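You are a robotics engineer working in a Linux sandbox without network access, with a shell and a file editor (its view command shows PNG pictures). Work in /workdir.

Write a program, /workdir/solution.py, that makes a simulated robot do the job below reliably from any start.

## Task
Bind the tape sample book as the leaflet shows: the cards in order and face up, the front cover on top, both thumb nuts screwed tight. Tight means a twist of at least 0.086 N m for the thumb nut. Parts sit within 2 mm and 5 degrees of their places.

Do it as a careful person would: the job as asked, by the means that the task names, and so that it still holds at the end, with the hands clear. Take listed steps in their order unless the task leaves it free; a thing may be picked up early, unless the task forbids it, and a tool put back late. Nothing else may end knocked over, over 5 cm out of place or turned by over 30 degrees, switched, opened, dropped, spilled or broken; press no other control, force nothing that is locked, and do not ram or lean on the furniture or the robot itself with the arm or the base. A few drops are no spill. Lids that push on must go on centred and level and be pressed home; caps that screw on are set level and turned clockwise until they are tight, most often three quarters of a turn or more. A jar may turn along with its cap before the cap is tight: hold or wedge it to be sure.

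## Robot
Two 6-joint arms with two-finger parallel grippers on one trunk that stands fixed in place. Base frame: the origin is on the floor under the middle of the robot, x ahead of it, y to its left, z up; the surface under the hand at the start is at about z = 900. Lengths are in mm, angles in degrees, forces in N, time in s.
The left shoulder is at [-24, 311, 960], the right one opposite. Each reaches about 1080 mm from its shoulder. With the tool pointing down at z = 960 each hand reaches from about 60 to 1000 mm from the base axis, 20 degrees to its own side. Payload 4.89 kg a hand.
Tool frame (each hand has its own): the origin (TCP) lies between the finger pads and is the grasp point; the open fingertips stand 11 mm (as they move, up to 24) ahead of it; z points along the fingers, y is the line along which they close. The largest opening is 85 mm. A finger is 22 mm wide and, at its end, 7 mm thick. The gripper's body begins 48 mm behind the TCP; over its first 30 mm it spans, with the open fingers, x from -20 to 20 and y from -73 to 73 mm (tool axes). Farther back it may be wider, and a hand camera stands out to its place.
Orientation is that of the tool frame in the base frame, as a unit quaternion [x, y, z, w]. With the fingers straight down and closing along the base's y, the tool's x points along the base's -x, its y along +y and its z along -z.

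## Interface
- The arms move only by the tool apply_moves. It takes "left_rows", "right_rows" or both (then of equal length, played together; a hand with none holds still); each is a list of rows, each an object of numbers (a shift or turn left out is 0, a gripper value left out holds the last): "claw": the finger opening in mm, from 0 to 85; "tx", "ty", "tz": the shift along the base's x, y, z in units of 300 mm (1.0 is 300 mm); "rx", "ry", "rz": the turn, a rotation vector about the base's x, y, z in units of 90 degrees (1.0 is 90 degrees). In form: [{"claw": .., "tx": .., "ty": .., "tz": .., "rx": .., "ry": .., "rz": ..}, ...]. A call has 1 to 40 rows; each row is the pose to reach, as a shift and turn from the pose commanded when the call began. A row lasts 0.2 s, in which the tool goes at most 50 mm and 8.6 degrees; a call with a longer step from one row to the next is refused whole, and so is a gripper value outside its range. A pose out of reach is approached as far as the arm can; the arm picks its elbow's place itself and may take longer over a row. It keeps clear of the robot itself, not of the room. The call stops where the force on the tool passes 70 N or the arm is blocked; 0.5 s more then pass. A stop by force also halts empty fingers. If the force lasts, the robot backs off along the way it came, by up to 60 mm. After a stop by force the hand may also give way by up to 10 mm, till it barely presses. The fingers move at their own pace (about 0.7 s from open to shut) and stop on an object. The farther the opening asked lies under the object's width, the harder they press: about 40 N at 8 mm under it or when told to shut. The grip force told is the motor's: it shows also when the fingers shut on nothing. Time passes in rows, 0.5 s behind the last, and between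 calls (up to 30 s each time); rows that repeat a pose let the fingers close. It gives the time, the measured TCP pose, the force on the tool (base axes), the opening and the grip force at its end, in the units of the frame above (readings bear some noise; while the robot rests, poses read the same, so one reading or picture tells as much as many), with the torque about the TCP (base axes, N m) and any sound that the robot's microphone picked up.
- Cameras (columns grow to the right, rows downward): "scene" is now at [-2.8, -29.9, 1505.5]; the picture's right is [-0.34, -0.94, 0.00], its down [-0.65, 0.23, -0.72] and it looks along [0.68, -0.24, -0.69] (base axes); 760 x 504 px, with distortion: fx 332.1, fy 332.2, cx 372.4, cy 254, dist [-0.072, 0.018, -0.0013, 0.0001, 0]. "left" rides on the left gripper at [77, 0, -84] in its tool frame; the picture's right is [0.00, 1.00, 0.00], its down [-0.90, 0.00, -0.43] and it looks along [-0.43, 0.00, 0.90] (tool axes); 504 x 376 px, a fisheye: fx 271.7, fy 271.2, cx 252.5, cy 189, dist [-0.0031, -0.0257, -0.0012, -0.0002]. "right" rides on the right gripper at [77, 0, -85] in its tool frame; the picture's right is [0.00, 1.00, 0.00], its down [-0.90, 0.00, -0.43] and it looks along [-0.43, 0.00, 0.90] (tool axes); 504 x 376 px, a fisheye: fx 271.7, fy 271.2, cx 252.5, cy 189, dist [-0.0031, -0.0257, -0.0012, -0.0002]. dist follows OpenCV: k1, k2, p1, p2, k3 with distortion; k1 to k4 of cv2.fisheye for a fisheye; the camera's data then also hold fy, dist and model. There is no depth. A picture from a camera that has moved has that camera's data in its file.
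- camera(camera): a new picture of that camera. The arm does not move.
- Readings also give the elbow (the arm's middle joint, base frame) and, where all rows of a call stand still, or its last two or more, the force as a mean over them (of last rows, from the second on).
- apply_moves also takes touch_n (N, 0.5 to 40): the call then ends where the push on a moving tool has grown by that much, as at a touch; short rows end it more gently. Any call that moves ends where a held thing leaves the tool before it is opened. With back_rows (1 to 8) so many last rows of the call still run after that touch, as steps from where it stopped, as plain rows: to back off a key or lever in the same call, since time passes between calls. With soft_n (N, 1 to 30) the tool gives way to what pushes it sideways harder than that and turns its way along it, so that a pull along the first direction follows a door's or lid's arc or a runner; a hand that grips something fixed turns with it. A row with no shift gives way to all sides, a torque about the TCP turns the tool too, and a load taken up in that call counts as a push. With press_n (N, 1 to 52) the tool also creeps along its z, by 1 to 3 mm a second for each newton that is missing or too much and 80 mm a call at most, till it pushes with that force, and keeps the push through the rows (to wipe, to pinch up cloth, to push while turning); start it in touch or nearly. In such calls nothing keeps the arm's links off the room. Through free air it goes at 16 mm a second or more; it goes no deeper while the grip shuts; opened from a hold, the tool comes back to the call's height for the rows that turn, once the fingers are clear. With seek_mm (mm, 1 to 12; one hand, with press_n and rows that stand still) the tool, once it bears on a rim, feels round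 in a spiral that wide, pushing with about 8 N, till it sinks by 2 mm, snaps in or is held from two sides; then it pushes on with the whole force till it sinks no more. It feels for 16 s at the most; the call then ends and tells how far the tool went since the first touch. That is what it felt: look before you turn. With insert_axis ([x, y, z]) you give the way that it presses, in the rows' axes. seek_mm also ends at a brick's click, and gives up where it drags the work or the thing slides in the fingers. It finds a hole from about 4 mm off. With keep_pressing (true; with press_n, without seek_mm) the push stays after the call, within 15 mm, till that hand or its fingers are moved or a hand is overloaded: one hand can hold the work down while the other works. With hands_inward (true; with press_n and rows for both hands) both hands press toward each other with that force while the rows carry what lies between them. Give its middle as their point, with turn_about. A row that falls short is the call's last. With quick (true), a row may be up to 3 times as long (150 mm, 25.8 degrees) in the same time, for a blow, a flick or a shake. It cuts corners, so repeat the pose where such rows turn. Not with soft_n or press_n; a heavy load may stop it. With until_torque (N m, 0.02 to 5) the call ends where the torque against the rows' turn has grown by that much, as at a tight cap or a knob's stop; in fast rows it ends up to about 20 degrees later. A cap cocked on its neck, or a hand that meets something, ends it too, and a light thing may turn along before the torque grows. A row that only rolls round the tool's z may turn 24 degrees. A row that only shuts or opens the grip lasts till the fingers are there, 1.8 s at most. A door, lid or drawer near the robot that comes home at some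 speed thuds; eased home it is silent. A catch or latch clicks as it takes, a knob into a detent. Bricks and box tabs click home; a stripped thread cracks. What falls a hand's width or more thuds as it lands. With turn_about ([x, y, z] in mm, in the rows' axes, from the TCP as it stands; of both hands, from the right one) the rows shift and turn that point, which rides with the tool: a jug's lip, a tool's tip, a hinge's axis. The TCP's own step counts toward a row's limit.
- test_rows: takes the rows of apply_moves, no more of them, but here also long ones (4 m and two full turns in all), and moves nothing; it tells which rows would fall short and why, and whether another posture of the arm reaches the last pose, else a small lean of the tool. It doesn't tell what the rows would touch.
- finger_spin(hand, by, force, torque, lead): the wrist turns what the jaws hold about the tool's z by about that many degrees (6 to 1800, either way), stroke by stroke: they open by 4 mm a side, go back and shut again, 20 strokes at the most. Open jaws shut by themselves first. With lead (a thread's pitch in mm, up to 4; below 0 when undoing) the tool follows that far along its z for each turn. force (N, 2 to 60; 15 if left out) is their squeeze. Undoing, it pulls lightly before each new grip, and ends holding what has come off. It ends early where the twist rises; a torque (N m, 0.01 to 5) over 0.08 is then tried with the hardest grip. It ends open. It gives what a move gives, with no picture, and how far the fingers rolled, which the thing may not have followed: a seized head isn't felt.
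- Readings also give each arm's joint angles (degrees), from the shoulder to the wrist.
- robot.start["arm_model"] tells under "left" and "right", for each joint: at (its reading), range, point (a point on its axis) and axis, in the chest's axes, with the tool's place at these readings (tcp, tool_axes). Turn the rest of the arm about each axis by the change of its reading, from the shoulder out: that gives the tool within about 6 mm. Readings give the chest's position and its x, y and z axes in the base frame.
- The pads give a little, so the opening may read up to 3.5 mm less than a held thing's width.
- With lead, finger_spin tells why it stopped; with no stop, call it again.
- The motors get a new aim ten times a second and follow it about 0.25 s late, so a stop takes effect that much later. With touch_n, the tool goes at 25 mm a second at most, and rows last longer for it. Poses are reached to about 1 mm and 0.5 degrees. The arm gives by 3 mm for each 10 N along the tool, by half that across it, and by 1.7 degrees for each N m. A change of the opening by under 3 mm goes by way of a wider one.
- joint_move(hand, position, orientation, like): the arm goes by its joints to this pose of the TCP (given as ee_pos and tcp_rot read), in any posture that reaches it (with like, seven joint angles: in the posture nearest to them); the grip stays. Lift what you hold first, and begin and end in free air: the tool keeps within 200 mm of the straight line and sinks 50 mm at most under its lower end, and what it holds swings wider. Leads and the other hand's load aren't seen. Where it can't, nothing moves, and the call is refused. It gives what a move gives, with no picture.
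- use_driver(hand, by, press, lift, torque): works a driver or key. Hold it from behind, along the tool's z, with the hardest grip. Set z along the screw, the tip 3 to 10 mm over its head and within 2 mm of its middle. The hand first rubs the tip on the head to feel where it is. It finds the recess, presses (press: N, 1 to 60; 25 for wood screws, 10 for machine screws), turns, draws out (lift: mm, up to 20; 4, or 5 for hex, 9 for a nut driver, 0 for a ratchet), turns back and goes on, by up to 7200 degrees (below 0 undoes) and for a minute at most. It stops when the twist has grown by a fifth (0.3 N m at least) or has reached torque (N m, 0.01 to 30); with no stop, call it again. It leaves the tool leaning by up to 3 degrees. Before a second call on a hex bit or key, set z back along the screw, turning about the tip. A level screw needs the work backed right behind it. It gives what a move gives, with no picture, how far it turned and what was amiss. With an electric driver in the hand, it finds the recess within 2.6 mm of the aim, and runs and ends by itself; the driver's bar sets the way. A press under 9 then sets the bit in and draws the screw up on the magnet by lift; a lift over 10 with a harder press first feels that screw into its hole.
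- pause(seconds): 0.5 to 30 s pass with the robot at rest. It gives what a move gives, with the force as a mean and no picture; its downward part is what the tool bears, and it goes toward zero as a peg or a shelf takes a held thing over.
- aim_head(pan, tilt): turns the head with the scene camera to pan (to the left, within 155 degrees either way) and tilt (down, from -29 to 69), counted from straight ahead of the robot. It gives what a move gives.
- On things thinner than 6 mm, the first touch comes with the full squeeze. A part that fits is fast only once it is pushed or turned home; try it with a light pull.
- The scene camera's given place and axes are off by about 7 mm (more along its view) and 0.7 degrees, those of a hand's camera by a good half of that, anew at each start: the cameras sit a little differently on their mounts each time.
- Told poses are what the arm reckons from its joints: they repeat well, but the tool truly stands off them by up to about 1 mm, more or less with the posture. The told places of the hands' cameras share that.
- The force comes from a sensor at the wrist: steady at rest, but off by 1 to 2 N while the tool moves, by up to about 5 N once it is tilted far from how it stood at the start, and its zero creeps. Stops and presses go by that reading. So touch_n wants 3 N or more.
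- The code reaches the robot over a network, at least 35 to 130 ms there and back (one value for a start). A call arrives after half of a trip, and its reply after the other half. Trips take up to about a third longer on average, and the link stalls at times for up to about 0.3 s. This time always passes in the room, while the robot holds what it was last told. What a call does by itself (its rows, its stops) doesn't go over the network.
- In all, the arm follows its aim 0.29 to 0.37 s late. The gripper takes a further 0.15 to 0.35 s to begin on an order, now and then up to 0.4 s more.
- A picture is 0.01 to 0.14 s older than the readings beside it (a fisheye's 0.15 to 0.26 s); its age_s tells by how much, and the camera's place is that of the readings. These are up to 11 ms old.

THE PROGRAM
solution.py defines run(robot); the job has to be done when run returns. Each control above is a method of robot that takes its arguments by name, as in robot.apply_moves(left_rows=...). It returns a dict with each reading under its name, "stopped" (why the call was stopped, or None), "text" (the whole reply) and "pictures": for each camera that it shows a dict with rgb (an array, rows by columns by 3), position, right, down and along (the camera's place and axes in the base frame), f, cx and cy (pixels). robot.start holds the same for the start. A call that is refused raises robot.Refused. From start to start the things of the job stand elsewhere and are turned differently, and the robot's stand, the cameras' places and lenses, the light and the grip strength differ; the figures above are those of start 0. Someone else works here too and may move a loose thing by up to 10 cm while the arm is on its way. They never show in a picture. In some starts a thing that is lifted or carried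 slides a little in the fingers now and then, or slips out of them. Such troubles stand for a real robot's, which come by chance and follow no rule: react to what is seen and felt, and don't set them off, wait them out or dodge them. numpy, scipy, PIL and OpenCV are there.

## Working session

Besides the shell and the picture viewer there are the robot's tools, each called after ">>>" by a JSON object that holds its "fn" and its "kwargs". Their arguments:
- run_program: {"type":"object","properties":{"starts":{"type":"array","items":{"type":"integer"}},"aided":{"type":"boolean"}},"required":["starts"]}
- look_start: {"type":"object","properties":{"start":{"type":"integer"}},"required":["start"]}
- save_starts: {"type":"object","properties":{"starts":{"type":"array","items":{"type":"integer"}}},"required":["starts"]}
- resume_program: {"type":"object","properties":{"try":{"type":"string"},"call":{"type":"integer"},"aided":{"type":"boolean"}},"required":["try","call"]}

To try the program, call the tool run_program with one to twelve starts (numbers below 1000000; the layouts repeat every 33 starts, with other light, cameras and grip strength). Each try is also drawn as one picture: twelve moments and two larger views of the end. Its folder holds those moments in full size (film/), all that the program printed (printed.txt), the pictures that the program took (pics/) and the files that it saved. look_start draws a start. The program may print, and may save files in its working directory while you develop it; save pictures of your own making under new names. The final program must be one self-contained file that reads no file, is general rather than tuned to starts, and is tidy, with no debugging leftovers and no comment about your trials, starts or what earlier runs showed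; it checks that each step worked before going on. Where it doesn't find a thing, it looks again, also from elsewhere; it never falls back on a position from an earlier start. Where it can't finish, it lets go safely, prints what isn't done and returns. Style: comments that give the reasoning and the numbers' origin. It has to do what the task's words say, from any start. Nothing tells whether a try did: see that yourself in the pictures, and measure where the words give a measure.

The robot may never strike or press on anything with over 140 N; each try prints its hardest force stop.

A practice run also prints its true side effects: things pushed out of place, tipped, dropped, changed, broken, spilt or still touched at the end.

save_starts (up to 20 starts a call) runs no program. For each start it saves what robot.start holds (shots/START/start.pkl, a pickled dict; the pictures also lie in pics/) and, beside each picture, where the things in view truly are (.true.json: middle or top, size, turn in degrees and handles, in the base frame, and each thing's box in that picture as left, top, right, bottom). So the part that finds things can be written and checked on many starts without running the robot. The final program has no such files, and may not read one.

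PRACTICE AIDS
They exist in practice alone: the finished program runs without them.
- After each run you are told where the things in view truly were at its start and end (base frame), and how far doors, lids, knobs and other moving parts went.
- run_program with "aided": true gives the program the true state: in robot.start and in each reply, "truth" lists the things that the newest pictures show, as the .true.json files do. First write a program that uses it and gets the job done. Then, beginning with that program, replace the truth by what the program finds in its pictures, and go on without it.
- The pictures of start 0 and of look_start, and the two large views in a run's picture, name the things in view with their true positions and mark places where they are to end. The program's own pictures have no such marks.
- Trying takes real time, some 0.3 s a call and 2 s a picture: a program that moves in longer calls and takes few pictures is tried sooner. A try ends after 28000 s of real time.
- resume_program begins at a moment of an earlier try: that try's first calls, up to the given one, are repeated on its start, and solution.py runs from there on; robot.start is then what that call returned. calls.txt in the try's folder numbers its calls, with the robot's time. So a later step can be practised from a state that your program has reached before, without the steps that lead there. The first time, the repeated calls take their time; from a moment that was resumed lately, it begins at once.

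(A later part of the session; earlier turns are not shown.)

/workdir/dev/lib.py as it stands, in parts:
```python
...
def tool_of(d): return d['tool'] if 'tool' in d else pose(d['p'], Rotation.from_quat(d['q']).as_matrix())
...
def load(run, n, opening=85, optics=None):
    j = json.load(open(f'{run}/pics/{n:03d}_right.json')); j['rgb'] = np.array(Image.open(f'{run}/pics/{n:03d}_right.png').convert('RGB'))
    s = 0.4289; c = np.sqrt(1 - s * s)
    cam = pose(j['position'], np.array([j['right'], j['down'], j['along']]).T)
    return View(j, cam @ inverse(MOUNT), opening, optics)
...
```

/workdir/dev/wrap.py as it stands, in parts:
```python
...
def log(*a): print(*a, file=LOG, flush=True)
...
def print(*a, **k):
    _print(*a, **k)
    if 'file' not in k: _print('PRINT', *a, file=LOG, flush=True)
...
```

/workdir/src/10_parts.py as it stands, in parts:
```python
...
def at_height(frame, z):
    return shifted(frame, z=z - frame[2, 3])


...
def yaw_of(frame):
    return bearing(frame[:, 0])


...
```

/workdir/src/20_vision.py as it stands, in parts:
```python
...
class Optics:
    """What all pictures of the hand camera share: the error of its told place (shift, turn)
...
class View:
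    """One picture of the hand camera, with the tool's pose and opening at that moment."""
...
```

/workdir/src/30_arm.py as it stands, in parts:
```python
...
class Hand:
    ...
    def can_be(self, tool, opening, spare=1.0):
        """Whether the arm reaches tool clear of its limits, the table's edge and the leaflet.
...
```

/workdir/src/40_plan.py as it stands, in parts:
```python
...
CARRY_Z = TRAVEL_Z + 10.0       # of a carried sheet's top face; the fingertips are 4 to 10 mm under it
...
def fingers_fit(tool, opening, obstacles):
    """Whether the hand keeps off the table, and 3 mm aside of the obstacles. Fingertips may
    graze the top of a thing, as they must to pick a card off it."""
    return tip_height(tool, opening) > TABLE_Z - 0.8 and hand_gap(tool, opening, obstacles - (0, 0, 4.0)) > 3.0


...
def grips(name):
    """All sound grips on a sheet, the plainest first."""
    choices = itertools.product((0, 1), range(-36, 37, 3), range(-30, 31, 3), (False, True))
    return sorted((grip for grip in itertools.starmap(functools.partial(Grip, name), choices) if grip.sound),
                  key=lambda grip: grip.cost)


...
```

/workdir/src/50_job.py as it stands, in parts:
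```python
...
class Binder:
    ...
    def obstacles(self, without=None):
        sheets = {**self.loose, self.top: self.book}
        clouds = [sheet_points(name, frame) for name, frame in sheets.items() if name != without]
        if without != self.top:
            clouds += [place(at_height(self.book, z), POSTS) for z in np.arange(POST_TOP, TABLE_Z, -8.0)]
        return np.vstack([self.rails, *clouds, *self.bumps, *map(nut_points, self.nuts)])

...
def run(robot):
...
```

```bash
cd /workdir; for s in 3 5 24; do echo "=== $s"; grep -n -A14 -B3 "STOP stopped in row.*held thing" runs/020_start$s/log.txt | grep -v "Fit settled" | cut -c1-170; done
```

```text
=== 3
121-69 t121 R apply lower<close_on<transfer<bind [472.2, -383.0, 932.2] F [-0.5, 0.6, 0.0] Mz -0.01 w 68.4 j -13.9 -15.4  
122-70 t123 R apply set_claw<close_on<transfer<bind [472.2, -383.0, 932.4] F [-0.4, 0.5, 2.8] Mz -0.02 w 52.0 j -13.9 -15.4  
123-71 t125 R apply move<travel<transfer<bind [472.0, -382.9, 975.4] F [-0.3, 0.4, -0.4] Mz -0.02 w 52.0 j -13.8 -15.3  
124:72 t127 R apply travel<transfer<bind<_p [676.7, -286.2, 983.5] F [0.1, 0.8, 0.7] Mz 0.0 w 44.0 j -0.1 -1.6 STOP stopped in row 11 (right hand): the held thing left th
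125-PRINT Trouble: stopped in row 11 (right hand): the held thing left the tool; the commanded pose is now the measured one
126-73 t128 R pause rest<let_go<_p [676.7, -287.2, 982.6] F [-0.6, 0.1, 0.0] Mz -0.02 w 44.0 j -0.1 -1.6  
127-74 t133 R apply travel<close_look<sight<sight_book [684.5, -278.6, 976.3] F [-0.7, 0.8, 0.1] Mz -0.01 w 85.2 j 0.7 -107.6  
128-75 t134 R apply travel<close_look<sight<sight_book [684.5, -278.5, 960.0] F [-0.3, 0.3, -0.1] Mz -0.02 w 85.2 j 0.7 -107.5  
129-76 camera look<close_look<sight<sight_book 21
130-      TRUE yellow swatch card [661.0, -303.0, 923.0] -174.0 17
131-      Fit close_look orange [ 683.77 -275.03  910.06] yaw -71.39 tilt 0.68 share 0.62 [22, 19, 23, 17]
133-77 t136 R apply move<travel<close_look<sight [684.1, -278.5, 965.5] F [-0.3, 0.6, -0.2] Mz -0.02 w 85.2 j 0.7 -107.5  
134-78 t140 R apply travel<close_look<sight<bind [471.4, -342.6, 971.9] F [-0.5, 0.4, 0.0] Mz -0.02 w 85.2 j -7.9 -34.5  
135-79 t143 R apply travel<close_look<sight<bind [471.8, -383.5, 966.4] F [-0.7, 0.5, 0.3] Mz -0.01 w 85.2 j -13.8 -15.4  
136-80 camera look<close_look<sight<bind 22
137-      Fit close_look yellow [ 474.7  -382.97  917.  ] yaw -178.53 tilt 0.00 share 0.00 [0, 0, 0, 0]
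138-81 t145 R apply travel<survey<search<sight [370.0, -300.0, 1129.6] F [0.2, 0.8, -0.3] Mz -0.02 w 85.2 j -2.8 -2.9  
--
194-118 t198 R apply lower<close_on<transfer<bind [836.5, -122.5, 931.0] F [-0.4, 0.9, 0.8] Mz -0.01 w 74.8 j 11.7 10.5  
195-119 t200 R apply set_claw<close_on<transfer<bind [836.4, -122.5, 931.1] F [-0.5, 0.9, 0.1] Mz 0.0 w 58.8 j 11.7 10.5  
196-120 t201 R apply move<travel<transfer<bind [836.1, -122.4, 973.9] F [-0.6, 0.3, -0.3] Mz -0.03 w 58.8 j 11.7 10.5  
197:121 t207 R apply travel<transfer<bind<_p [750.1, -251.1, 983.7] F [-0.1, 0.5, 0.0] Mz -0.01 w 50.8 j 2.9 -80.5 STOP stopped in row 20 (right hand): the held thing lef
198-PRINT Trouble: stopped in row 20 (right hand): the held thing left the tool; the commanded pose is now the measured one
199-122 t208 R pause rest<let_go<_p [750.1, -251.1, 983.7] F [-0.4, 0.3, 0.2] Mz -0.01 w 50.8 j 2.9 -80.4  
200-123 t211 R apply travel<close_look<sight<sight_book [680.6, -276.5, 961.9] F [-0.5, 0.4, 0.1] Mz 0.01 w 84.8 j 0.9 -107.6  
201-124 camera look<close_look<sight<sight_book 35
202-      TRUE green swatch card [757.0, -256.0, 916.0] -88.0 19
203-      Fit close_look yellow [ 683.72 -275.29  912.82] yaw -71.36 tilt 1.03 share 0.98 [22, 20, 47, 39]
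205-125 t213 R apply move<travel<close_look<sight [680.6, -276.3, 966.1] F [-0.7, 0.2, -0.3] Mz 0.0 w 84.8 j 0.9 -107.6  
206-126 t217 R apply travel<close_look<sight<bind [749.8, -122.5, 970.7] F [0.1, 0.6, -0.4] Mz -0.01 w 84.8 j 13.0 -5.8  
207-127 t220 R apply travel<close_look<sight<bind [836.5, -122.8, 965.7] F [-0.5, 0.1, 0.0] Mz 0.0 w 84.8 j 11.7 10.5  
208-128 camera look<close_look<sight<bind 36
209-      Fit close_look green [ 836.67 -126.3   917.  ] yaw -178.90 tilt 0.00 share 0.00 [0, 0, 0, 0]
210-129 t224 R apply travel<survey<search<sight [370.1, -300.0, 1129.9] F [-1.1, 0.6, 0.0] Mz -0.02 w 84.8 j -2.7 -2.9  
211-130 camera look<survey<search<sight 37
--
335-207 t347 R apply lower<close_on<transfer<bind [472.6, -294.8, 931.9] F [-0.6, 0.1, 0.1] Mz 0.01 w 68.4 j -1.1 -2.4  
336-208 t349 R apply set_claw<close_on<transfer<bind [472.6, -294.8, 932.0] F [0.0, 0.3, 0.1] Mz 0.01 w 52.0 j -1.1 -2.4  
337-209 t351 R apply move<travel<transfer<bind [472.7, -294.9, 975.8] F [-0.4, 0.4, -0.7] Mz -0.01 w 52.0 j -1.1 -2.4  
338:210 t353 R apply travel<transfer<bind<_p [608.4, -272.5, 980.9] F [0.6, 0.6, 0.0] Mz -0.01 w 44.4 j 1.4 0.2 STOP stopped in row 7 (right hand): the held thing left th
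339-PRINT Trouble: stopped in row 7 (right hand): the held thing left the tool; the commanded pose is now the measured one
340-211 t354 R pause rest<let_go<_p [607.9, -272.8, 980.8] F [-0.6, 0.4, 0.2] Mz 0.0 w 44.4 j 1.5 0.2  
341-212 t358 R apply travel<close_look<sight<sight_book [683.0, -275.8, 985.6] F [-0.4, 0.9, -0.1] Mz 0.0 w 85.2 j 1.0 -107.2  
342-213 t360 R apply travel<close_look<sight<sight_book [683.1, -275.7, 972.1] F [-0.4, 0.7, 0.2] Mz 0.0 w 85.2 j 1.0 -107.2  
343-214 camera look<close_look<sight<sight_book 61
344-      TRUE pink swatch card [586.0, -277.0, 920.0] -180.0 3
345-      Fit close_look purple [ 683.3  -275.29  921.65] yaw -71.53 tilt 0.55 share 0.87 [22, 22, 43, 27]
347-215 t365 R apply travel<close_look<sight<bind [472.0, -295.3, 977.0] F [-0.3, 0.7, 0.1] Mz 0.0 w 85.2 j -1.3 -27.5  
348-216 t367 R apply travel<close_look<sight<bind [472.3, -294.9, 967.4] F [-0.5, 0.6, -0.2] Mz 0.0 w 85.2 j -1.4 -2.9  
349-217 camera look<close_look<sight<bind 62
350-      Fit close_look pink [ 472.63 -294.9   917.  ] yaw -178.60 tilt 0.00 share 0.00 [0, 0, 0, 0]
351-218 t370 R apply travel<survey<search<sight [369.9, -300.0, 1129.8] F [-0.3, 0.3, -0.5] Mz 0.0 w 85.2 j -2.7 -2.7  
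352-219 camera look<survey<search<sight 63
=== 5
87-48 t84 R apply lower<close_on<transfer<bind [829.7, -388.1, 931.9] F [0.2, 0.1, -0.6] Mz -0.01 w 68.0 j -7.6 -9.7  
88-49 t86 R apply set_claw<close_on<transfer<bind [829.8, -388.2, 931.8] F [0.1, -0.4, -0.6] Mz -0.01 w 52.0 j -7.6 -9.6  
89-50 t87 R apply move<travel<transfer<bind [830.4, -388.5, 976.0] F [0.0, 0.2, -0.9] Mz -0.01 w 52.0 j -7.6 -9.6  
90:51 t90 R apply travel<transfer<bind<_p [661.0, -329.9, 978.1] F [0.3, 0.1, -0.8] Mz 0.0 w 43.9 j -4.3 1.7 STOP stopped in row 9 (right hand): the held thing left the t
91-PRINT Trouble: stopped in row 9 (right hand): the held thing left the tool; the commanded pose is now the measured one
92-52 t91 R pause rest<let_go<_p [661.4, -329.4, 979.5] F [-0.1, -0.3, -0.4] Mz -0.01 w 43.9 j -4.3 1.6  
93-53 t93 R apply travel<close_look<sight<sight_book [628.9, -399.2, 957.6] F [0.1, 0.4, -0.2] Mz 0.0 w 85.1 j -11.4 -4.7  
94-54 camera look<close_look<sight<sight_book 15
95-      TRUE orange swatch card [670.0, -318.0, 901.0] 171.0 0
96-      Fit close_look red [ 628.59 -399.79  906.66] yaw 173.17 tilt 0.09 share 0.98 [22, 21, 45, 39]
98-55 t94 R apply move<travel<close_look<sight [628.6, -399.0, 966.8] F [0.0, 0.8, -1.1] Mz -0.02 w 85.1 j -11.4 -4.7  
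99-56 t97 R apply travel<close_look<sight<bind [829.9, -388.2, 967.3] F [-0.2, 0.1, -0.8] Mz -0.01 w 85.1 j -7.6 -9.9  
100-57 camera look<close_look<sight<bind 16
101-      Fit close_look orange [ 830.28 -388.48  917.  ] yaw -177.89 tilt 0.00 share 0.00 [0, 0, 0, 0]
102-58 t101 R apply travel<survey<search<sight [369.9, -299.5, 1130.3] F [0.5, 0.0, -0.7] Mz -0.02 w 85.1 j -2.5 -2.8  
103-59 camera look<survey<search<sight 17
104-60 t103 R apply travel<survey<search<sight [520.5, -299.5, 1129.9] F [-0.1, -0.3, -0.9] Mz 0.0 w 85.1 j -1.7 -1.5  
=== 24
285-163 t281 R apply lower<close_on<transfer<bind [451.6, -402.9, 932.5] F [-0.4, -0.2, 0.5] Mz 0.01 w 68.5 j -17.6 -9.7  
286-164 t284 R apply set_claw<close_on<transfer<bind [451.6, -402.9, 932.5] F [0.1, -0.3, 0.5] Mz 0.01 w 51.9 j -17.6 -9.7  
287-165 t285 R apply move<travel<transfer<bind [451.0, -402.7, 975.5] F [0.3, -0.3, 0.0] Mz -0.01 w 51.9 j -17.5 -9.7  
288:166 t287 R apply travel<transfer<bind<_p [556.5, -338.2, 982.9] F [-1.1, -1.3, 0.8] Mz 0.0 w 44.0 j -6.0 1.9 STOP stopped in row 7 (right hand): the held thing left t
289-PRINT Trouble: stopped in row 7 (right hand): the held thing left the tool; the commanded pose is now the measured one
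290-167 t288 R pause rest<let_go<_p [554.6, -340.3, 982.0] F [0.3, -0.2, 0.1] Mz 0.0 w 44.0 j -6.2 1.7  
291-168 t292 R apply travel<close_look<sight<sight_book [662.7, -368.9, 972.0] F [0.1, -0.5, 0.5] Mz 0.0 w 85.3 j -7.9 -41.9  
292-169 camera look<close_look<sight<sight_book 49
293-      TRUE pink swatch card [537.0, -352.0, 918.0] 171.0 5
294-      Fit close_look purple [ 662.32 -368.87  921.9 ] yaw -146.05 tilt 0.16 share 0.95 [22, 22, 47, 33]
296-170 t297 R apply travel<close_look<sight<bind [451.2, -402.4, 966.7] F [0.6, 0.0, 0.4] Mz 0.0 w 85.3 j -17.4 -10.1  
297-171 camera look<close_look<sight<bind 50
298-      Fit close_look pink [ 451.16 -402.75  917.  ] yaw 172.35 tilt 0.00 share 0.00 [0, 0, 0, 0]
299-172 t300 R apply travel<survey<search<sight [370.3, -299.9, 1129.4] F [0.1, -0.4, 0.6] Mz -0.01 w 85.3 j -2.5 -2.5  
300-173 camera look<survey<search<sight 51
301-174 t302 R apply travel<survey<search<sight [520.6, -299.6, 1129.4] F [0.0, -0.5, 0.2] Mz -0.02 w 85.3 j -1.7 -1.7  
302-175 camera look<survey<search<sight 52
```

View /workdir/runs/020_start1/film.png

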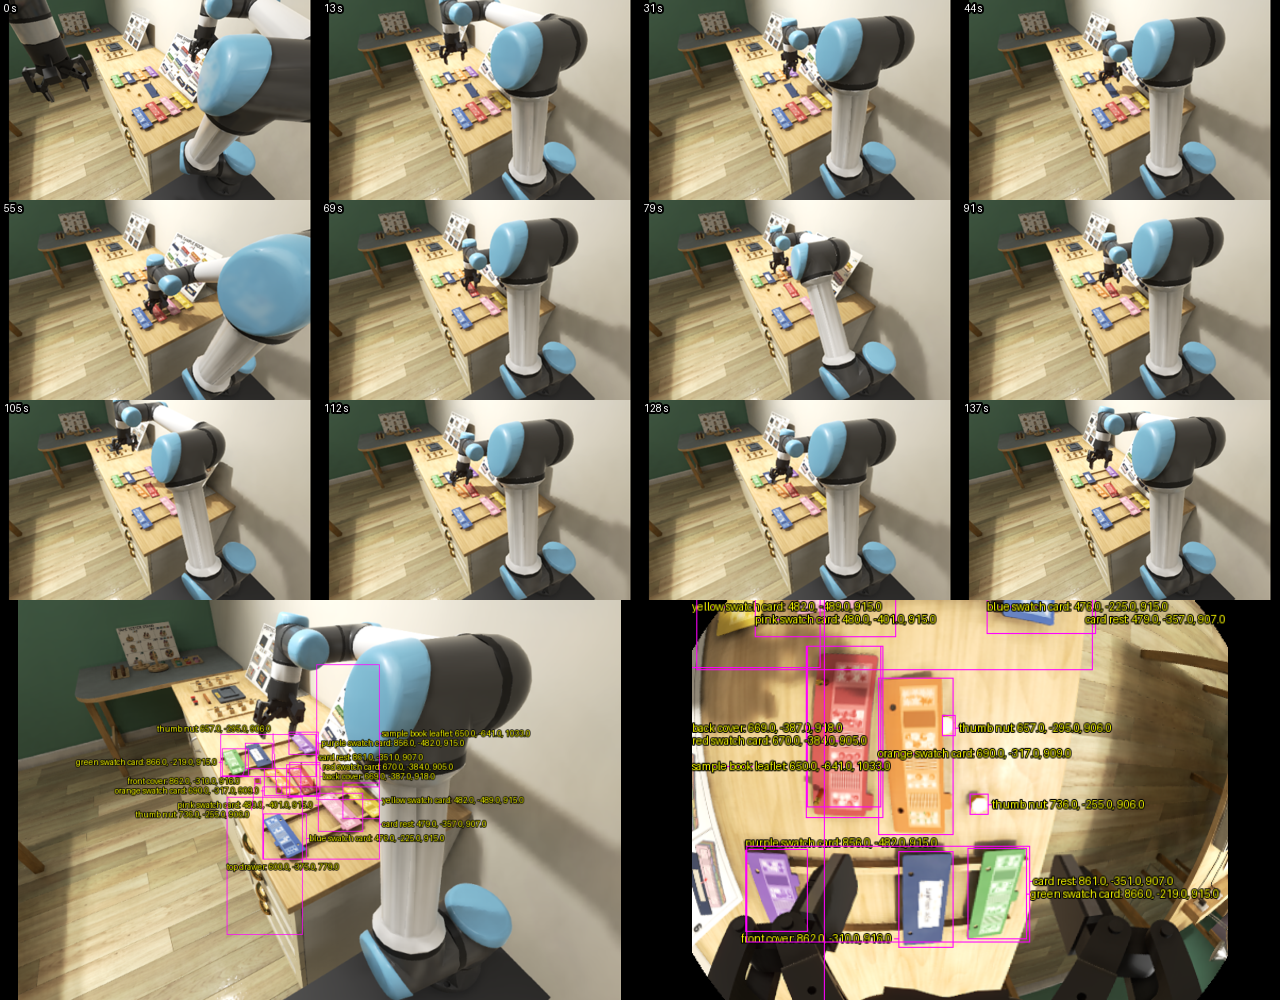

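```bash
cd /workdir; for s in 25 29; do echo "=== $s"; grep -n "CAL\|STEP\|PRINT" runs/020_start$s/log.txt | head -6 | cut -c1-330; grep -B12 -m1 "PRINT Trouble" runs/020_start$s/log.txt | cut -c1-170; done; cat dev/plan.py; cat dev/lib.py
```

```text
=== 25
1:STEP prepare
53:   CAL 0.24804771531214367 [ 0.6  -2.06  0.76 -0.32  0.1   0.01 -0.31 -0.26 -0.    0.01] {'back': np.float64(904.0), 'red': np.float64(917.0), 'orange': np.float64(917.0), 'yellow': np.float64(917.0), 'blue': np.float64(917.0), 'purple': np.float64(917.0), 'front': np.float64(918.0), 'green': np.float64(917.0), 'pink': np.flo
54:STEP bind red
92:STEP bind orange
93:PRINT Trouble: the orange sheet lies out of the arm's reach
97:PRINT Trouble: the orange sheet lies out of the arm's reach
52 t112 R apply lower<thread<transfer<bind [625.6, -233.6, 950.3] F [-0.2, 0.2, 0.4] Mz -0.02 w 52.0 j 5.5 -170.7  
53 camera look<thread<transfer<bind 19
      TRUE red swatch card [626.0, -237.0, 934.0] -4.0 1
      Fit in_hand red [ 625.69 -234.09  933.56] yaw -3.95 tilt 0.48 share 0.99 [22, 22, 31, 21]
54 t115 R apply lower<transfer<bind<_p [625.3, -233.0, 926.3] F [-0.6, 0.1, 0.2] Mz -0.04 w 52.0 j 5.5 -170.6  
55 t116 R apply set_claw<transfer<bind<_p [625.3, -233.0, 926.4] F [-0.2, 0.6, 0.1] Mz -0.05 w 68.0 j 5.5 -170.6  
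56 t118 R apply move<travel<close_look<sight [625.1, -233.7, 957.6] F [-0.2, 0.4, -0.1] Mz -0.06 w 84.8 j 5.2 -170.5  
57 camera look<close_look<sight<bind 20
      TRUE red swatch card [626.0, -237.0, 905.0] -4.0 0
      Fit close_look red [ 625.17 -233.42  905.61] yaw -3.83 tilt 0.82 share 0.98 [22, 20, 47, 39]
      Fit settled red [ 625.18 -233.4   905.68] yaw -3.82 tilt 0.64 share 0.98 [22, 20, 47, 39]
STEP bind orange
PRINT Trouble: the orange sheet lies out of the arm's reach
=== 29
1:STEP prepare
54:   CAL 0.29758939811360496 [-5.94 -0.83  3.59 -0.1  -0.11 -0.17  0.14 -0.    0.08  0.2 ] {'back': np.float64(904.0), 'red': np.float64(917.0), 'yellow': np.float64(903.0), 'green': np.float64(917.0), 'blue': np.float64(917.0), 'purple': np.float64(917.0), 'pink': np.float64(917.0), 'front': np.float64(918.0), 'orange': np.flo
55:STEP bind red
94:STEP bind orange
95:PRINT Trouble: the orange sheet lies out of the arm's reach
99:PRINT Trouble: the orange sheet lies out of the arm's reach
53 camera look<thread<transfer<bind 19
      TRUE red swatch card [622.0, -398.0, 933.0] 13.0 0
      Fit in_hand red [ 621.48 -393.9   934.73] yaw 13.31 tilt 0.26 share 1.02 [22, 22, 21, 23]
54 t117 R apply lower<transfer<bind<_p [621.8, -394.4, 944.8] F [-0.6, 0.2, -0.6] Mz -0.01 w 52.0 j -11.4 155.1 STOP stopped in row 5 (right hand): the force on the tool 
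55 t120 R apply lower<transfer<bind<_p [621.6, -394.2, 926.0] F [0.1, -0.1, 0.0] Mz 0.03 w 52.0 j -11.3 155.2  
56 t121 R apply set_claw<transfer<bind<_p [621.5, -394.2, 926.0] F [0.0, 0.1, 0.0] Mz 0.02 w 68.8 j -11.3 155.2  
57 t123 R apply move<travel<close_look<sight [621.1, -393.4, 956.7] F [0.2, 0.0, -0.4] Mz -0.01 w 85.2 j -11.2 155.3  
58 camera look<close_look<sight<bind 20
      TRUE red swatch card [622.0, -397.0, 905.0] 14.0 0
      Fit close_look red [ 620.92 -394.12  907.13] yaw 13.64 tilt 0.73 share 0.98 [22, 20, 47, 39]
      Fit settled red [ 620.93 -394.14  907.19] yaw 13.64 tilt 0.37 share 0.98 [22, 20, 47, 39]
STEP bind orange
PRINT Trouble: the orange sheet lies out of the arm's reach
exec(open('/workdir/dev/lib.py').read())
import time
def layout(s):
    T = things(s); g = lambda n: [t for t in T if t['name'].startswith(n)]
    S = {n: tpose(g(n)[0], n) for n in ORDER if g(n)}
    S['back'] = at_height(S['back'], 904)
    near = sorted(g('card rest'), key=lambda t: t['centre'][0])[0]
    far = lying(max(near['centre'][0] + 351, S['back'][0, 3] + 190), near['centre'][1], 0, 180)
    for rest, names in ((lying(*near['centre'][:2], 0, near['yaw']), ('blue', 'red', 'pink', 'yellow')), (far, ('green', 'front', 'orange', 'purple'))):
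        known = [n for n in names if n in S]
        if rest is far and known: rest = S[known[0]] @ pose((0, 132 - 88 * names.index(known[0]), 0))
        for i, n in enumerate(names):
            if n not in S: S[n] = at_height(rest @ pose((0, -132 + 88 * i, 0)), RAIL_TOP + THICK[n])
    y = near['centre'][1] - 185 if not g('sample') else g('sample')[0]['centre'][1] + 104
    x = g('sample')[0]['centre'][0] if g('sample') else 600
    return S, [lying(*t['centre'][:2], 900, 0) for t in g('thumb')], (y, x - 216, x + 216)
class Fake:
    class Refused(Exception): pass
    def __init__(self, s):
        self.start = pickle.load(open(f'shots/{s}/start.pkl', 'rb'))
def make(s):
    job = Binder(Fake(s)); S, nuts, leaf = layout(s)
    job.book = S.pop('back'); job.loose = S; job.nuts = nuts; job.right.leaflet = leaf
    job.rails = np.vstack([rail_points(f) for f in S.values()])
    return job
if __name__ == '__main__':
  for s in range(33):
    job = make(s); out = []; t0 = time.time()
    def slide(suits):
        plan = plan_slide(job.right, job.book, job.obstacles(without=job.top), suits)
        if plan is None: raise Trouble('no slide')
        out.append('SLIDE%s %.0f' % ((plan[2] - job.book)[:2, 3].round(), wrap(yaw_of(plan[2]) - yaw_of(job.book)))); job.book = plan[2]
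    job.slide_book = slide
    job.right.travel = lambda *a, **k: out.append('RAKE'); job.right.lower = lambda *a, **k: 0; job.right.move = lambda *a, **k: None
    try:
        for n in ORDER[1:]:
            for i in range(3):
                g = job.choose_grip(n)
                if g: break
            out.append('%s:%.0f' % (n[0], g.cost)); job.loose.pop(n); job.top = n; job.book = at_height(job.book, LEVEL[n])
        job.nuts = []
        for post in (0, 1):
            p = plan_hold(job.right, job.left, job.book, post)
            if p is None:
                slide(lambda b: plan_hold(job.right, job.left, b, post, spare=2.5) is not None); p = plan_hold(job.right, job.left, job.book, post)
            t = p[0]; c = place(inverse(job.book), place(t, (0, 0, 24)))
            out.append('H%s az%.0f l%.0f cam%.0f y%d' % (c[:2].round(), np.degrees(np.arctan2(-t[1, 2], -t[0, 2])), 180 - tilt_of(t), t[2, 0] * 10, p[1]))
    except Trouble as e: out.append('FAIL %s' % e)
    print(s, '%.0fs' % (time.time() - t0), *out)
import glob, pickle, os
os.chdir('/workdir')
exec(''.join(open(f).read() for f in sorted(glob.glob('/workdir/src/*.py'))))
np.set_printoptions(precision=2, suppress=True, linewidth=200)
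def tool_of(d): return d['tool'] if 'tool' in d else pose(d['p'], Rotation.from_quat(d['q']).as_matrix())
def tpose(t, n): return lying(t['centre'][0], t['centre'][1], t['foot_top_z'][0] + THICK[n], t['yaw']) @ pose((0, 3.5 * (n in CARDS), 0))
def dataset(s):
    f = f'/tmp/ds{s}.pkl'
    D = pickle.load(open(f'runs/005_start{s}/D.pkl', 'rb')); T = {}; nuts = []
    for d in D:
        for t in d['truth']:
            T[t['name'].split()[0]] = t
            if t['name'] == 'thumb nut' and t['centre'] not in nuts: nuts.append(t['centre'])
    o = Optics(); V = [View(d['pic'], tool_of(d), d['w'], o) for d in D]
    o.wood = wood_hue(V[:4]); S = {n: tpose(T[n], n) for n in ORDER}
    if os.path.exists(f): o.error = pickle.load(open(f, 'rb'))
    else:
        calibrate(o, V[:7], S); pickle.dump(o.error, open(f, 'wb'))
    return D, V, S, np.array(nuts)
import json
from PIL import Image
def load(run, n, opening=85, optics=None):
    j = json.load(open(f'{run}/pics/{n:03d}_right.json')); j['rgb'] = np.array(Image.open(f'{run}/pics/{n:03d}_right.png').convert('RGB'))
    s = 0.4289; c = np.sqrt(1 - s * s)
    cam = pose(j['position'], np.array([j['right'], j['down'], j['along']]).T)
    return View(j, cam @ inverse(MOUNT), opening, optics)
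def numbers(run): return sorted(int(os.path.basename(f)[:3]) for f in glob.glob(f'{run}/pics/*_right.png'))
_d = pickle.load(open('shots/0/start.pkl', 'rb')); _p = _d['pictures']['right']
MOUNT = inverse(pose(_d['right_ee_pos'], Rotation.from_quat(_d['right_tcp_rot']).as_matrix())) @ pose(_p['position'], np.array([_p['right'], _p['down'], _p['along']]).T)
def things(s):
    T = []
    for c in ['scene', 'right', 'left']:
        for t in json.load(open(f'shots/{s % 33}/pics/000_{c}.true.json'))['things']:
            if not any(t['name'] == u['name'] and t['centre'] == u['centre'] for u in T): T.append(t)
    return T
```

```bash
cd /workdir; for s in 30 7 24; do echo "=== $s"; grep -B7 -m2 "PRINT Trouble: the book" runs/020_start$s/log.txt | cut -c1-170; done; echo; echo ==== 8;  grep -B32 -A12 -m1 "PRINT Trouble" runs/020_start8/log.txt | cut -c1-170
```

```text
=== 30
24 t51 R apply set_claw<close_on<transfer<bind [512.4, -261.6, 932.2] F [0.1, 0.0, 0.5] Mz -0.01 w 52.0 j 3.0 16.1  
25 t52 R apply move<travel<transfer<bind [512.8, -261.6, 975.9] F [-0.3, -0.3, -0.3] Mz 0.0 w 52.0 j 3.0 16.1  
26 t55 R apply travel<transfer<bind<_p [550.3, -98.1, 979.9] F [-0.4, -0.6, 0.3] Mz 0.0 w 52.0 j 20.0 33.1  
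27 camera look<transfer<bind<_p 8
      TRUE red swatch card [551.0, -95.0, 963.0] 167.0 0
      Fit in_hand red [550.43 -97.21 965.25] yaw 166.87 tilt 0.46 share 0.95 [22, 22, 29, 17]
      Fit check_book back [ 531.81 -180.94  904.44] yaw 167.02 tilt 0.22 share 0.46 [22, 0, 0, 23]
PRINT Trouble: the book isn't where it was
--
38 t73 R apply set_claw<close_on<transfer<bind [512.4, -260.7, 931.8] F [0.2, -0.1, 0.8] Mz -0.01 w 52.0 j 3.2 16.3  
39 t75 R apply move<travel<transfer<bind [512.1, -260.5, 975.8] F [-0.3, 0.0, -0.7] Mz 0.0 w 52.0 j 3.2 16.3  
40 t77 R apply travel<transfer<bind<_p [550.5, -97.7, 980.0] F [0.0, -0.2, 0.3] Mz -0.01 w 52.0 j 20.1 33.1  
41 camera look<transfer<bind<_p 10
      TRUE red swatch card [551.0, -95.0, 964.0] 167.0 0
      Fit in_hand red [550.99 -96.86 965.35] yaw 166.95 tilt 0.38 share 0.97 [22, 22, 30, 18]
      Fit check_book back [ 531.94 -180.61  904.28] yaw 166.93 tilt 0.12 share 0.46 [22, 0, 0, 24]
PRINT Trouble: the book isn't where it was
=== 7
192 t286 R apply set_claw<close_on<pick_nut<start_nut [506.5, -318.5, 928.6] F [0.1, 0.2, 0.7] Mz -0.01 w 17.2 j -4.3 -4.2  
193 t288 R apply move<travel<seat_nut<start_nut [506.4, -318.5, 979.3] F [0.3, 0.1, 0.3] Mz 0.02 w 17.2 j -4.3 -4.2  
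194 t292 R apply travel<seat_nut<start_nut<_p [639.0, -481.8, 996.0] F [-0.1, -0.2, 0.6] Mz 0.0 w 17.2 j -19.5 -85.2  
195 t294 R apply travel<seat_nut<start_nut<_p [638.7, -488.4, 991.3] F [0.6, 0.4, 0.6] Mz -0.01 w 17.2 j -20.1 -109.9  
196 camera look<seat_nut<start_nut<_p 63
      TRUE thumb nut [639.0, -489.0, 969.0] 12.0 1
      Fit check_book front [ 594.42 -460.32  928.91] yaw 166.09 tilt 0.12 share 0.95 [22, 9, 47, 0]
PRINT Trouble: the book isn't where it was
--
220 t336 R apply lower<close_on<pick_nut<start_nut [508.8, -319.6, 928.8] F [0.1, 0.0, 1.0] Mz 0.02 w 32.0 j -4.3 -4.3  
221 t338 R apply set_claw<close_on<pick_nut<start_nut [508.8, -319.6, 928.8] F [0.0, -0.4, 0.6] Mz 0.01 w 17.6 j -4.3 -4.3  
222 t340 R apply move<travel<seat_nut<start_nut [508.8, -319.7, 979.4] F [0.3, 0.2, 0.2] Mz 0.0 w 17.6 j -4.3 -4.3  
223 t344 R apply travel<seat_nut<start_nut<_p [639.0, -481.7, 996.0] F [0.4, -0.1, 0.5] Mz 0.01 w 17.6 j -19.4 -92.0  
224 t346 R apply travel<seat_nut<start_nut<_p [638.8, -488.7, 991.4] F [0.4, 0.3, 0.7] Mz -0.01 w 17.6 j -20.1 -110.3  
225 camera look<seat_nut<start_nut<_p 71
      Fit check_book front [ 594.37 -460.28  928.98] yaw 166.10 tilt 0.07 share 0.94 [22, 9, 47, 0]
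PRINT Trouble: the book isn't where it was
=== 24
280 t579 R apply set_claw<close_on<pick_nut<start_nut [763.0, -267.1, 928.5] F [0.5, -0.3, 0.4] Mz 0.0 w 17.6 j 1.5 1.3  
281 t581 R apply move<travel<seat_nut<start_nut [762.8, -266.9, 979.2] F [0.5, -0.9, -0.1] Mz -0.02 w 17.6 j 1.5 1.3  
282 t586 R apply travel<seat_nut<start_nut<_p [629.1, -409.9, 996.5] F [0.4, -0.1, 0.6] Mz 0.0 w 17.6 j -12.7 -91.1  
283 t588 R apply travel<seat_nut<start_nut<_p [628.5, -410.0, 991.5] F [1.2, -0.6, 0.5] Mz 0.0 w 17.6 j -12.7 -102.6  
284 camera look<seat_nut<start_nut<_p 87
      TRUE thumb nut [629.0, -410.0, 969.0] -62.0 0
      Fit check_book front [ 663.1  -369.98  929.25] yaw -150.28 tilt 0.24 share 0.84 [22, 2, 40, 2]
PRINT Trouble: the book isn't where it was
--
309 t631 R apply set_claw<close_on<pick_nut<start_nut [762.9, -267.5, 928.6] F [0.3, -0.8, 0.7] Mz -0.01 w 17.6 j 1.5 1.3  
310 t633 R apply move<travel<seat_nut<start_nut [762.4, -267.5, 979.5] F [0.6, -0.2, 0.0] Mz -0.01 w 17.6 j 1.5 1.3  
311 t637 R apply travel<seat_nut<start_nut<_p [628.0, -410.4, 996.4] F [0.5, -0.1, 0.7] Mz 0.0 w 17.6 j -12.8 -91.4  
312 t639 R apply travel<seat_nut<start_nut<_p [628.3, -410.3, 991.7] F [0.2, -0.5, 0.4] Mz 0.0 w 17.6 j -12.8 -102.6  
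313 camera look<seat_nut<start_nut<_p 95
      TRUE thumb nut [628.0, -411.0, 969.0] -62.0 0
      Fit check_book front [ 663.28 -369.68  929.08] yaw -150.24 tilt 0.22 share 0.84 [22, 2, 40, 2]
PRINT Trouble: the book isn't where it was

==== 8
      Fit settled red [ 581.77 -307.1   907.21] yaw -19.91 tilt 0.45 share 0.98 [22, 20, 47, 39]
STEP bind orange
60 t127 R apply move<travel<close_look<sight [581.5, -306.6, 956.9] F [-1.0, 0.3, 0.0] Mz -0.04 w 85.0 j -2.3 -162.3  
61 camera look<close_look<sight<sight_book 19
      Fit close_look red [ 581.72 -307.08  907.39] yaw -19.90 tilt 0.26 share 0.98 [22, 20, 47, 39]
      Fit settled red [ 581.72 -307.07  907.39] yaw -19.90 tilt 0.20 share 0.98 [22, 20, 47, 39]
62 t128 R apply move<travel<close_look<sight [581.6, -306.5, 965.4] F [-0.8, 0.1, -0.4] Mz -0.05 w 85.0 j -2.3 -162.3  
63 t133 R apply travel<close_look<sight<bind [750.0, -289.3, 971.8] F [-0.5, 0.3, 0.2] Mz 0.0 w 85.0 j -0.3 -70.4  
64 t137 R apply travel<close_look<sight<bind [839.4, -289.2, 967.1] F [-1.6, -0.2, -0.1] Mz -0.02 w 85.0 j -0.2 -9.0  
65 camera look<close_look<sight<bind 20
      Fit close_look orange [ 839.1  -289.32  917.35] yaw -171.07 tilt 0.35 share 1.00 [22, 22, 47, 40]
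      Fit settled orange [ 839.1  -289.32  917.36] yaw -171.08 tilt 0.27 share 1.00 [22, 22, 47, 40]
66 t139 R apply move<travel<close_on<transfer [839.4, -288.9, 948.0] F [-1.0, -0.1, -0.1] Mz -0.01 w 67.9 j -0.2 -9.0  
67 t141 R apply lower<close_on<transfer<bind [838.9, -289.8, 932.4] F [-1.0, 0.3, -0.1] Mz -0.01 w 67.9 j -0.3 -9.1  
68 t143 R apply set_claw<close_on<transfer<bind [839.1, -289.3, 932.6] F [-0.8, 0.5, 0.3] Mz -0.03 w 52.1 j -0.3 -9.0  
69 t145 R apply move<travel<transfer<bind [839.3, -289.0, 975.3] F [-0.5, -0.2, -0.6] Mz -0.03 w 52.1 j -0.2 -9.0  
70 t150 R apply travel<transfer<bind<_p [608.6, -231.4, 984.5] F [0.0, 0.2, 0.1] Mz 0.0 w 52.1 j 5.5 -71.6  
71 t154 R apply travel<transfer<bind<_p [609.2, -231.6, 979.9] F [-0.7, 0.4, -0.2] Mz 0.01 w 52.1 j 5.5 -154.7  
72 camera look<transfer<bind<_p 21
      TRUE orange swatch card [608.0, -235.0, 960.0] -20.0 0
      Fit in_hand orange [ 609.24 -231.17  962.2 ] yaw -19.73 tilt 0.33 share 1.01 [22, 22, 28, 26]
      Fit check_book red [ 581.88 -307.6   907.43] yaw -19.90 tilt 0.17 share 0.98 [22, 0, 28, 37]
73 t157 R apply travel<thread<transfer<bind [581.6, -307.8, 962.0] F [-1.0, 0.6, -0.5] Mz -0.02 w 52.1 j -2.5 -162.7  
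74 camera look<thread<transfer<bind 22
      TRUE orange swatch card [580.0, -311.0, 942.0] -20.0 0
      Fit in_hand orange [ 581.82 -307.44  944.26] yaw -19.73 tilt 0.76 share 0.98 [22, 22, 26, 25]
75 t160 R apply lower<thread<transfer<bind [581.3, -307.6, 952.1] F [-0.5, 0.6, -0.2] Mz -0.02 w 43.0 j -2.5 -162.7 STOP stopped in row 11 (right hand): the held thing le
76 t161 R apply lower<thread<transfer<bind [581.3, -307.6, 952.0] F [-0.5, 0.8, 0.0] Mz -0.03 w 43.0 j -2.5 -162.7  
77 camera look<thread<transfer<bind 23
      TRUE back cover [580.0, -310.0, 918.0] -19.0 0
      TRUE orange swatch card [579.0, -312.0, 917.0] -19.0 18
      Fit in_hand orange [ 580.88 -309.16  920.6 ] yaw -19.06 tilt 18.16 share 0.95 [18, 22, 26, 26]
PRINT Trouble: the orange sheet isn't in the hand as it should be
78 t163 R pause rest<let_go<_p [581.3, -307.7, 952.0] F [-0.2, 0.4, -0.4] Mz -0.04 w 43.0 j -2.5 -162.7  
79 t164 R apply set_claw<let_go<_p [581.3, -307.6, 952.0] F [-0.3, 0.7, -0.1] Mz -0.03 w 57.0 j -2.5 -162.7  
80 t166 R apply move<rise<let_go<_p [581.3, -307.5, 974.6] F [-0.9, 0.1, -0.6] Mz -0.03 w 57.0 j -2.5 -162.7  
81 t168 R apply move<travel<close_look<sight [581.8, -306.6, 956.9] F [-0.5, 0.2, 0.8] Mz 0.01 w 85.0 j -2.4 -162.6  
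82 camera look<close_look<sight<sight_book 24
      Fit close_look red [ 581.14 -307.25  907.  ] yaw -20.47 tilt 0.21 share 0.16 [19, 0, 0, 2]
83 t169 R apply move<travel<survey<search [581.6, -306.7, 966.0] F [-0.5, 0.0, -0.3] Mz -0.03 w 85.0 j -2.4 -162.6  
84 t174 R apply travel<survey<search<sight [449.9, -300.1, 1134.9] F [-0.6, 0.4, -0.3] Mz -0.03 w 85.0 j -1.9 -78.3  
85 t178 R apply travel<survey<search<sight [370.4, -299.8, 1129.6] F [-0.2, 0.0, 0.4] Mz 0.0 w 85.0 j -2.5 -2.3  
86 camera look<survey<search<sight 25
87 t181 R apply travel<survey<search<sight [520.0, -299.9, 1129.8] F [-0.8, 0.5, -0.1] Mz 0.0 w 85.0 j -1.7 -1.6  
88 camera look<survey<search<sight 26
```

```bash
cd /workdir; cat > /tmp/a.py <<'E'
exec(open('/workdir/dev/lib.py').read())
for s in (1,2,3,5,7,8,24,25,27,29,30,32):
    f = sorted(glob.glob(f'runs/020_start{s}/state_*.pkl'), key=lambda f:int(f.split('_')[-1][:-4]))[0]
    S = pickle.load(open(f,'rb'))
    print(s, 'leaflet', np.array(S['leaflet']), 'book', S['book'][:3,3], '%.0f'%yaw_of(S['book']), 'nuts', [n[:2,3] for n in S['nuts']])
    print('    ', {n:int(f[2,3]) for n,f in S['loose'].items()}, [l for l in open(f'runs/020_start{s}/log.txt') if 'CAL' in l][0][:95])
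E
python3 /tmp/a.py; grep -c . runs/020_start30/log.txt; head -30 runs/020_start30/log.txt | cut -c1-150
```

```text
1 leaflet [-552.  436.  868.] book [ 669.44 -386.93  904.  ] 175 nuts [array([ 658., -296.])]
     {'red': 917, 'orange': 917, 'yellow': 917, 'green': 917, 'blue': 917, 'purple': 917, 'pink': 917, 'front': 918}    CAL 0.18045408130667753 [ 4.29 -1.47  1.22  0.01 -0.02 -0.02  0.21 -0.09 -0.24  0.16] {'back
2 leaflet [-448.  432.  868.] book [ 648.39 -309.66  904.  ] 143 nuts [array([ 614.5, -123. ]), array([ 742., -210.])]
     {'red': 917, 'orange': 917, 'yellow': 917, 'green': 917, 'blue': 917, 'purple': 917, 'pink': 917, 'front': 918}    CAL 0.17476489408167015 [-1.27  4.87  4.52 -0.16  0.32 -0.27 -0.01  0.05 -0.36  0.07] {'back
3 leaflet [-452.  416.  844.] book [ 683.27 -274.65  904.  ] -71 nuts [array([ 668.5, -130. ]), array([ 590.5, -235. ])]
     {'red': 917, 'orange': 917, 'yellow': 917, 'green': 917, 'blue': 917, 'purple': 917, 'pink': 917, 'front': 918}    CAL 0.19988800243287308 [ 0.11 -2.75  1.27 -0.01  0.31  0.16 -0.02  0.01  0.76 -0.1 ] {'back
5 leaflet [-544.  364.  800.] book [ 628.61 -400.31  904.  ] 173 nuts [array([ 442. , -328.5]), array([ 515.5, -340.5])]
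     {'red': 917, 'orange': 917, 'yellow': 917, 'green': 917, 'blue': 917, 'purple': 917, 'pink': 917, 'front': 918}    CAL 0.2256534617494453 [ 3.06  3.6  -2.84 -0.09  0.08 -0.05  0.2  -0.   -0.12 -0.02] {'back'
7 leaflet [-592.  496.  932.] book [ 594.75 -460.1   904.  ] 166 nuts [array([ 505. , -319.5]), array([ 632.5, -312. ])]
     {'red': 917, 'orange': 917, 'yellow': 917, 'green': 917, 'blue': 917, 'purple': 917, 'pink': 917, 'front': 918}    CAL 0.2005356743770068 [ 1.67 -0.82 -2.37 -0.56 -0.03 -0.37 -0.22  0.05  0.19  1.51] {'back'
8 leaflet [-440.  432.  856.] book [ 580.79 -306.92  904.  ] -5 nuts [array([ 563.5, -134.5]), array([ 619. , -206.5])]
     {'red': 917, 'yellow': 917, 'green': 917, 'blue': 917, 'purple': 917, 'pink': 917, 'front': 918, 'orange': 917}    CAL 0.3081180417638225 [-2.08  2.52 -2.34  0.12  0.08  0.18  0.01 -0.16 -0.19  0.13] {'back'
24 leaflet [-560.  452.  888.] book [ 661.63 -368.97  904.  ] -146 nuts [array([ 748., -229.]), array([ 760., -268.])]
     {'red': 917, 'orange': 917, 'yellow': 917, 'green': 917, 'blue': 917, 'purple': 917, 'pink': 917, 'front': 918}    CAL 0.1991159765347135 [ 2.98 -2.56  3.37  0.03  0.2   0.11 -0.04  0.01 -0.58  0.17] {'back'
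25 leaflet [-452.  472.  908.] book [ 625.33 -233.26  904.  ] -4 nuts [array([ 482.5, -275.5]), array([ 952., -277.])]
     {'red': 917, 'orange': 917, 'yellow': 917, 'blue': 917, 'purple': 917, 'front': 918, 'green': 917, 'pink': 917}    CAL 0.24804771531214367 [ 0.6  -2.06  0.76 -0.32  0.1   0.01 -0.31 -0.26 -0.    0.01] {'back
27 leaflet [-552.  400.  776.] book [ 640.03 -392.13  904.  ] 20 nuts [array([ 608.5, -315.5]), array([ 604., -203.])]
     {'red': 917, 'orange': 917, 'yellow': 917, 'green': 917, 'blue': 917, 'purple': 917, 'pink': 917, 'front': 918}    CAL 0.17879819097979013 [-0.8  -3.   -7.32  0.11  0.56  0.16 -0.12  0.07 -0.8   0.42] {'back
29 leaflet [-620.  376.  812.] book [ 621.58 -393.8   904.  ] 13 nuts [array([ 578.5, -289. ]), array([ 646., -316.])]
     {'red': 917, 'yellow': 903, 'green': 917, 'blue': 917, 'purple': 917, 'pink': 917, 'front': 918, 'orange': 917}    CAL 0.29758939811360496 [-5.94 -0.83  3.59 -0.1  -0.11 -0.17  0.14 -0.    0.08  0.2 ] {'back
30 leaflet [-500.  480.  900.] book [ 532.22 -176.23  904.  ] 167 nuts [array([ 731.5, -320.5]), array([ 718. , -278.5])]
     {'red': 917, 'orange': 917, 'yellow': 917, 'green': 917, 'blue': 917, 'purple': 917, 'pink': 917, 'front': 918}    CAL 0.19989901874503388 [ 0.28 -0.86 -1.41  0.13 -0.15 -0.17  0.03 -0.01  0.75 -0.07] {'back
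32 leaflet [-492.  376.  808.] book [ 558.47 -380.68  904.  ] -16 nuts [array([ 472. , -198.5]), array([ 583., -215.])]
     {'red': 917, 'orange': 917, 'yellow': 917, 'green': 917, 'blue': 917, 'purple': 917, 'pink': 917, 'front': 918}    CAL 0.21978114605500104 [-0.06 -1.14 -2.59 -0.02 -0.01 -0.3   0.12 -0.01 -0.02 -0.04] {'back
226
STEP prepare
1 t3 L apply move<prepare<_p [349.7, 329.9, 1158.9] F [0.1, -0.2, 0.1] Mz 0.01 w 0.0 j -8.9 -9.0  
2 t4 R apply move<prepare<_p [472.1, -406.1, 1211.8] F [0.2, 0.0, 0.0] Mz -0.01 w 85.3 j -17.0 -17.0  
3 t6 R apply move<prepare<_p [420.3, -300.0, 1199.9] F [0.3, -0.4, 0.2] Mz 0.0 w 85.3 j -2.2 -2.2  
4 t7 R apply travel<survey<prepare<_p [370.4, -299.7, 1129.8] F [0.7, -0.1, 0.3] Mz 0.0 w 85.3 j -2.4 -2.5  
5 camera look<survey<prepare<_p 0
      TRUE back cover [647.0, -336.0, 918.0] 97.0 0
      TRUE red swatch card [513.0, -259.0, 915.0] 167.0 0
      TRUE orange swatch card [848.0, -349.0, 915.0] -174.0 0
      TRUE yellow swatch card [473.0, -430.0, 915.0] 167.0 0
      TRUE green swatch card [831.0, -174.0, 915.0] -174.0 0
      TRUE blue swatch card [533.0, -173.0, 915.0] 167.0 0
      TRUE purple swatch card [856.0, -436.0, 915.0] -174.0 0
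      TRUE pink swatch card [493.0, -345.0, 915.0] 167.0 0
      TRUE front cover [839.0, -265.0, 916.0] -174.0 0
      TRUE thumb nut [719.0, -278.0, 906.0] -104.0 0
      TRUE thumb nut [732.0, -320.0, 906.0] -150.0 0
      TRUE card rest [503.0, -302.0, 907.0] 167.0 0
      TRUE sample book leaflet [679.0, -599.0, 1033.0] -179.0 0
6 t9 R apply travel<survey<prepare<_p [519.8, -300.2, 1129.9] F [-0.3, 0.0, 0.1] Mz -0.01 w 85.3 j -1.7 -1.8  
7 camera look<survey<prepare<_p 1
      TRUE card rest [843.0, -306.0, 907.0] -174.0 0
8 t11 R apply travel<survey<prepare<_p [680.0, -300.0, 1129.6] F [-0.2, 0.1, 0.6] Mz 0.0 w 85.3 j -1.2 -1.3  
9 camera look<survey<prepare<_p 2
10 t13 R apply travel<survey<prepare<_p [820.2, -300.1, 1129.9] F [-0.5, 0.2, 0.4] Mz -0.02 w 85.3 j -1.1 -1.1  
11 camera look<survey<prepare<_p 3
12 t20 R apply travel<prepare<_p [535.8, -173.6, 1020.0] F [0.2, -0.3, 0.0] Mz 0.0 w 85.3 j 12.8 12.9  
13 camera look<prepare<_p 4
14 t25 R apply travel<prepare<_p [536.3, -173.1, 1019.9] F [-0.4, -0.2, 0.3] Mz 0.0 w 85.3 j 12.9 102.9  
15 camera look<prepare<_p 5
```

```bash
cd /workdir; ls runs/020_start30/ runs/020_start30/pics | head -40; cat >> dev/lib.py <<'E'
def run_views(run, calibrated=True, which=None):
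    """Views of a traced run, with the truth lists."""
    R = pickle.load(open(f'runs/{run}/views.pkl', 'rb')); o = Optics()
    e, o.wood = pickle.load(open(f'runs/{run}/optics.pkl', 'rb'))
    if calibrated: o.error = e
    files = sorted(glob.glob(f'runs/{run}/pics/*_right.png'))
    files = files[len(files) - len(R):]
    class L:
        def __len__(s): return len(R)
        def __getitem__(s, i):
            if isinstance(i, slice): return [s[k] for k in range(*i.indices(len(R)))]
            d = R[i]; p = dict(d['pic']); p['rgb'] = np.array(Image.open(files[i]).convert('RGB'))
            v = View(p, tool_of(d), d['w'], o); v.truth, v.who, v.rgb, v.file = d['truth'], d['who'], p['rgb'], files[i]
            return v
    return L(), o
def state(run, k=0):
    return pickle.load(open(sorted(glob.glob(f'runs/{run}/state_*.pkl'), key=lambda f: int(f.split('_')[-1][:-4]))[k], 'rb'))
def job_from(run, k=0):
    S = state(run, k); s = int(run.split('start')[1])
    class Fake:
        class Refused(Exception): pass
        start = pickle.load(open(f'shots/{s % 33}/start.pkl', 'rb'))
    job = Binder(Fake()); job.right.leaflet = S.pop('leaflet'); job.__dict__.update(S)
    return job
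E
cat > /tmp/a.py <<'E'
exec(open('/workdir/dev/lib.py').read())
for s in (25, 29):
    job = job_from(f'020_start{s}', 1)
    print(s, job.right.leaflet, job.book[:3,3])
    f = job.loose['orange']; print(f[:3,3], yaw_of(f))
    ob = job.obstacles(without='orange')
    n=[0,0,0]
    for g in grips('orange'):
        tool = f @ g.tool
        a = all(job.right.can_be(t, g.opening) for t in (tool, at_height(f, CARRY_Z) @ g.tool)); b = all(fingers_fit(tool, o, ob) for o in (g.width, g.opening))
        n[0]+=1; n[1]+=a; n[2]+=b
    print(n, {k: v[:3,3] for k,v in job.loose.items()})
E
python3 /tmp/a.py
```

```text
runs/020_start30/:
calls.txt
film
film.png
log.txt
optics.pkl
pics
printed.txt
solution.py
state_139.pkl
state_18.pkl
views.pkl

runs/020_start30/pics:
000_left.json
000_left.png
000_right.json
000_right.png
000_scene.json
000_scene.png
006_right.json
006_right.png
008_right.json
008_right.png
011_right.json
011_right.png
013_right.json
013_right.png
016_right.json
016_right.png
018_right.json
018_right.png
022_right.json
022_right.png
026_right.json
026_right.png
034_right.json
034_right.png
044_right.json
044_right.png
25 (np.float64(-452.0), np.float64(472.0), np.float64(908.0)) [ 625.18 -233.4   907.  ]
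[ 898.65 -338.65  917.  ] -6.079413676628866
[1060, 319, 0] {'orange': array([ 898.65, -338.65,  917.  ]), 'yellow': array([ 352.41, -407.23,  917.  ]), 'blue': array([ 377.6 , -144.72,  917.  ]), 'purple': array([ 893.68, -390.78,  917.  ]), 'front': array([ 912.82, -214.92,  918.  ]), 'green': array([ 921.14, -128.58,  917.  ]), 'pink': array([ 360.71, -320.27,  917.  ])}
29 (np.float64(-620.0), np.float64(376.0), np.float64(812.0)) [ 620.93 -394.14  907.  ]
[ 829.59 -485.54  917.  ] 7.107010476783568
[1060, 856, 0] {'yellow': array([ 305.61, -534.41,  903.  ]), 'green': array([ 804.95, -275.6 ,  917.  ]), 'blue': array([ 354.35, -269.12,  917.  ]), 'purple': array([ 836.19, -537.35,  917.  ]), 'pink': array([ 319.79, -442.3 ,  917.  ]), 'front': array([ 621.45, -393.78,  918.  ]), 'orange': array([ 829.59, -485.54,  917.  ])}
```

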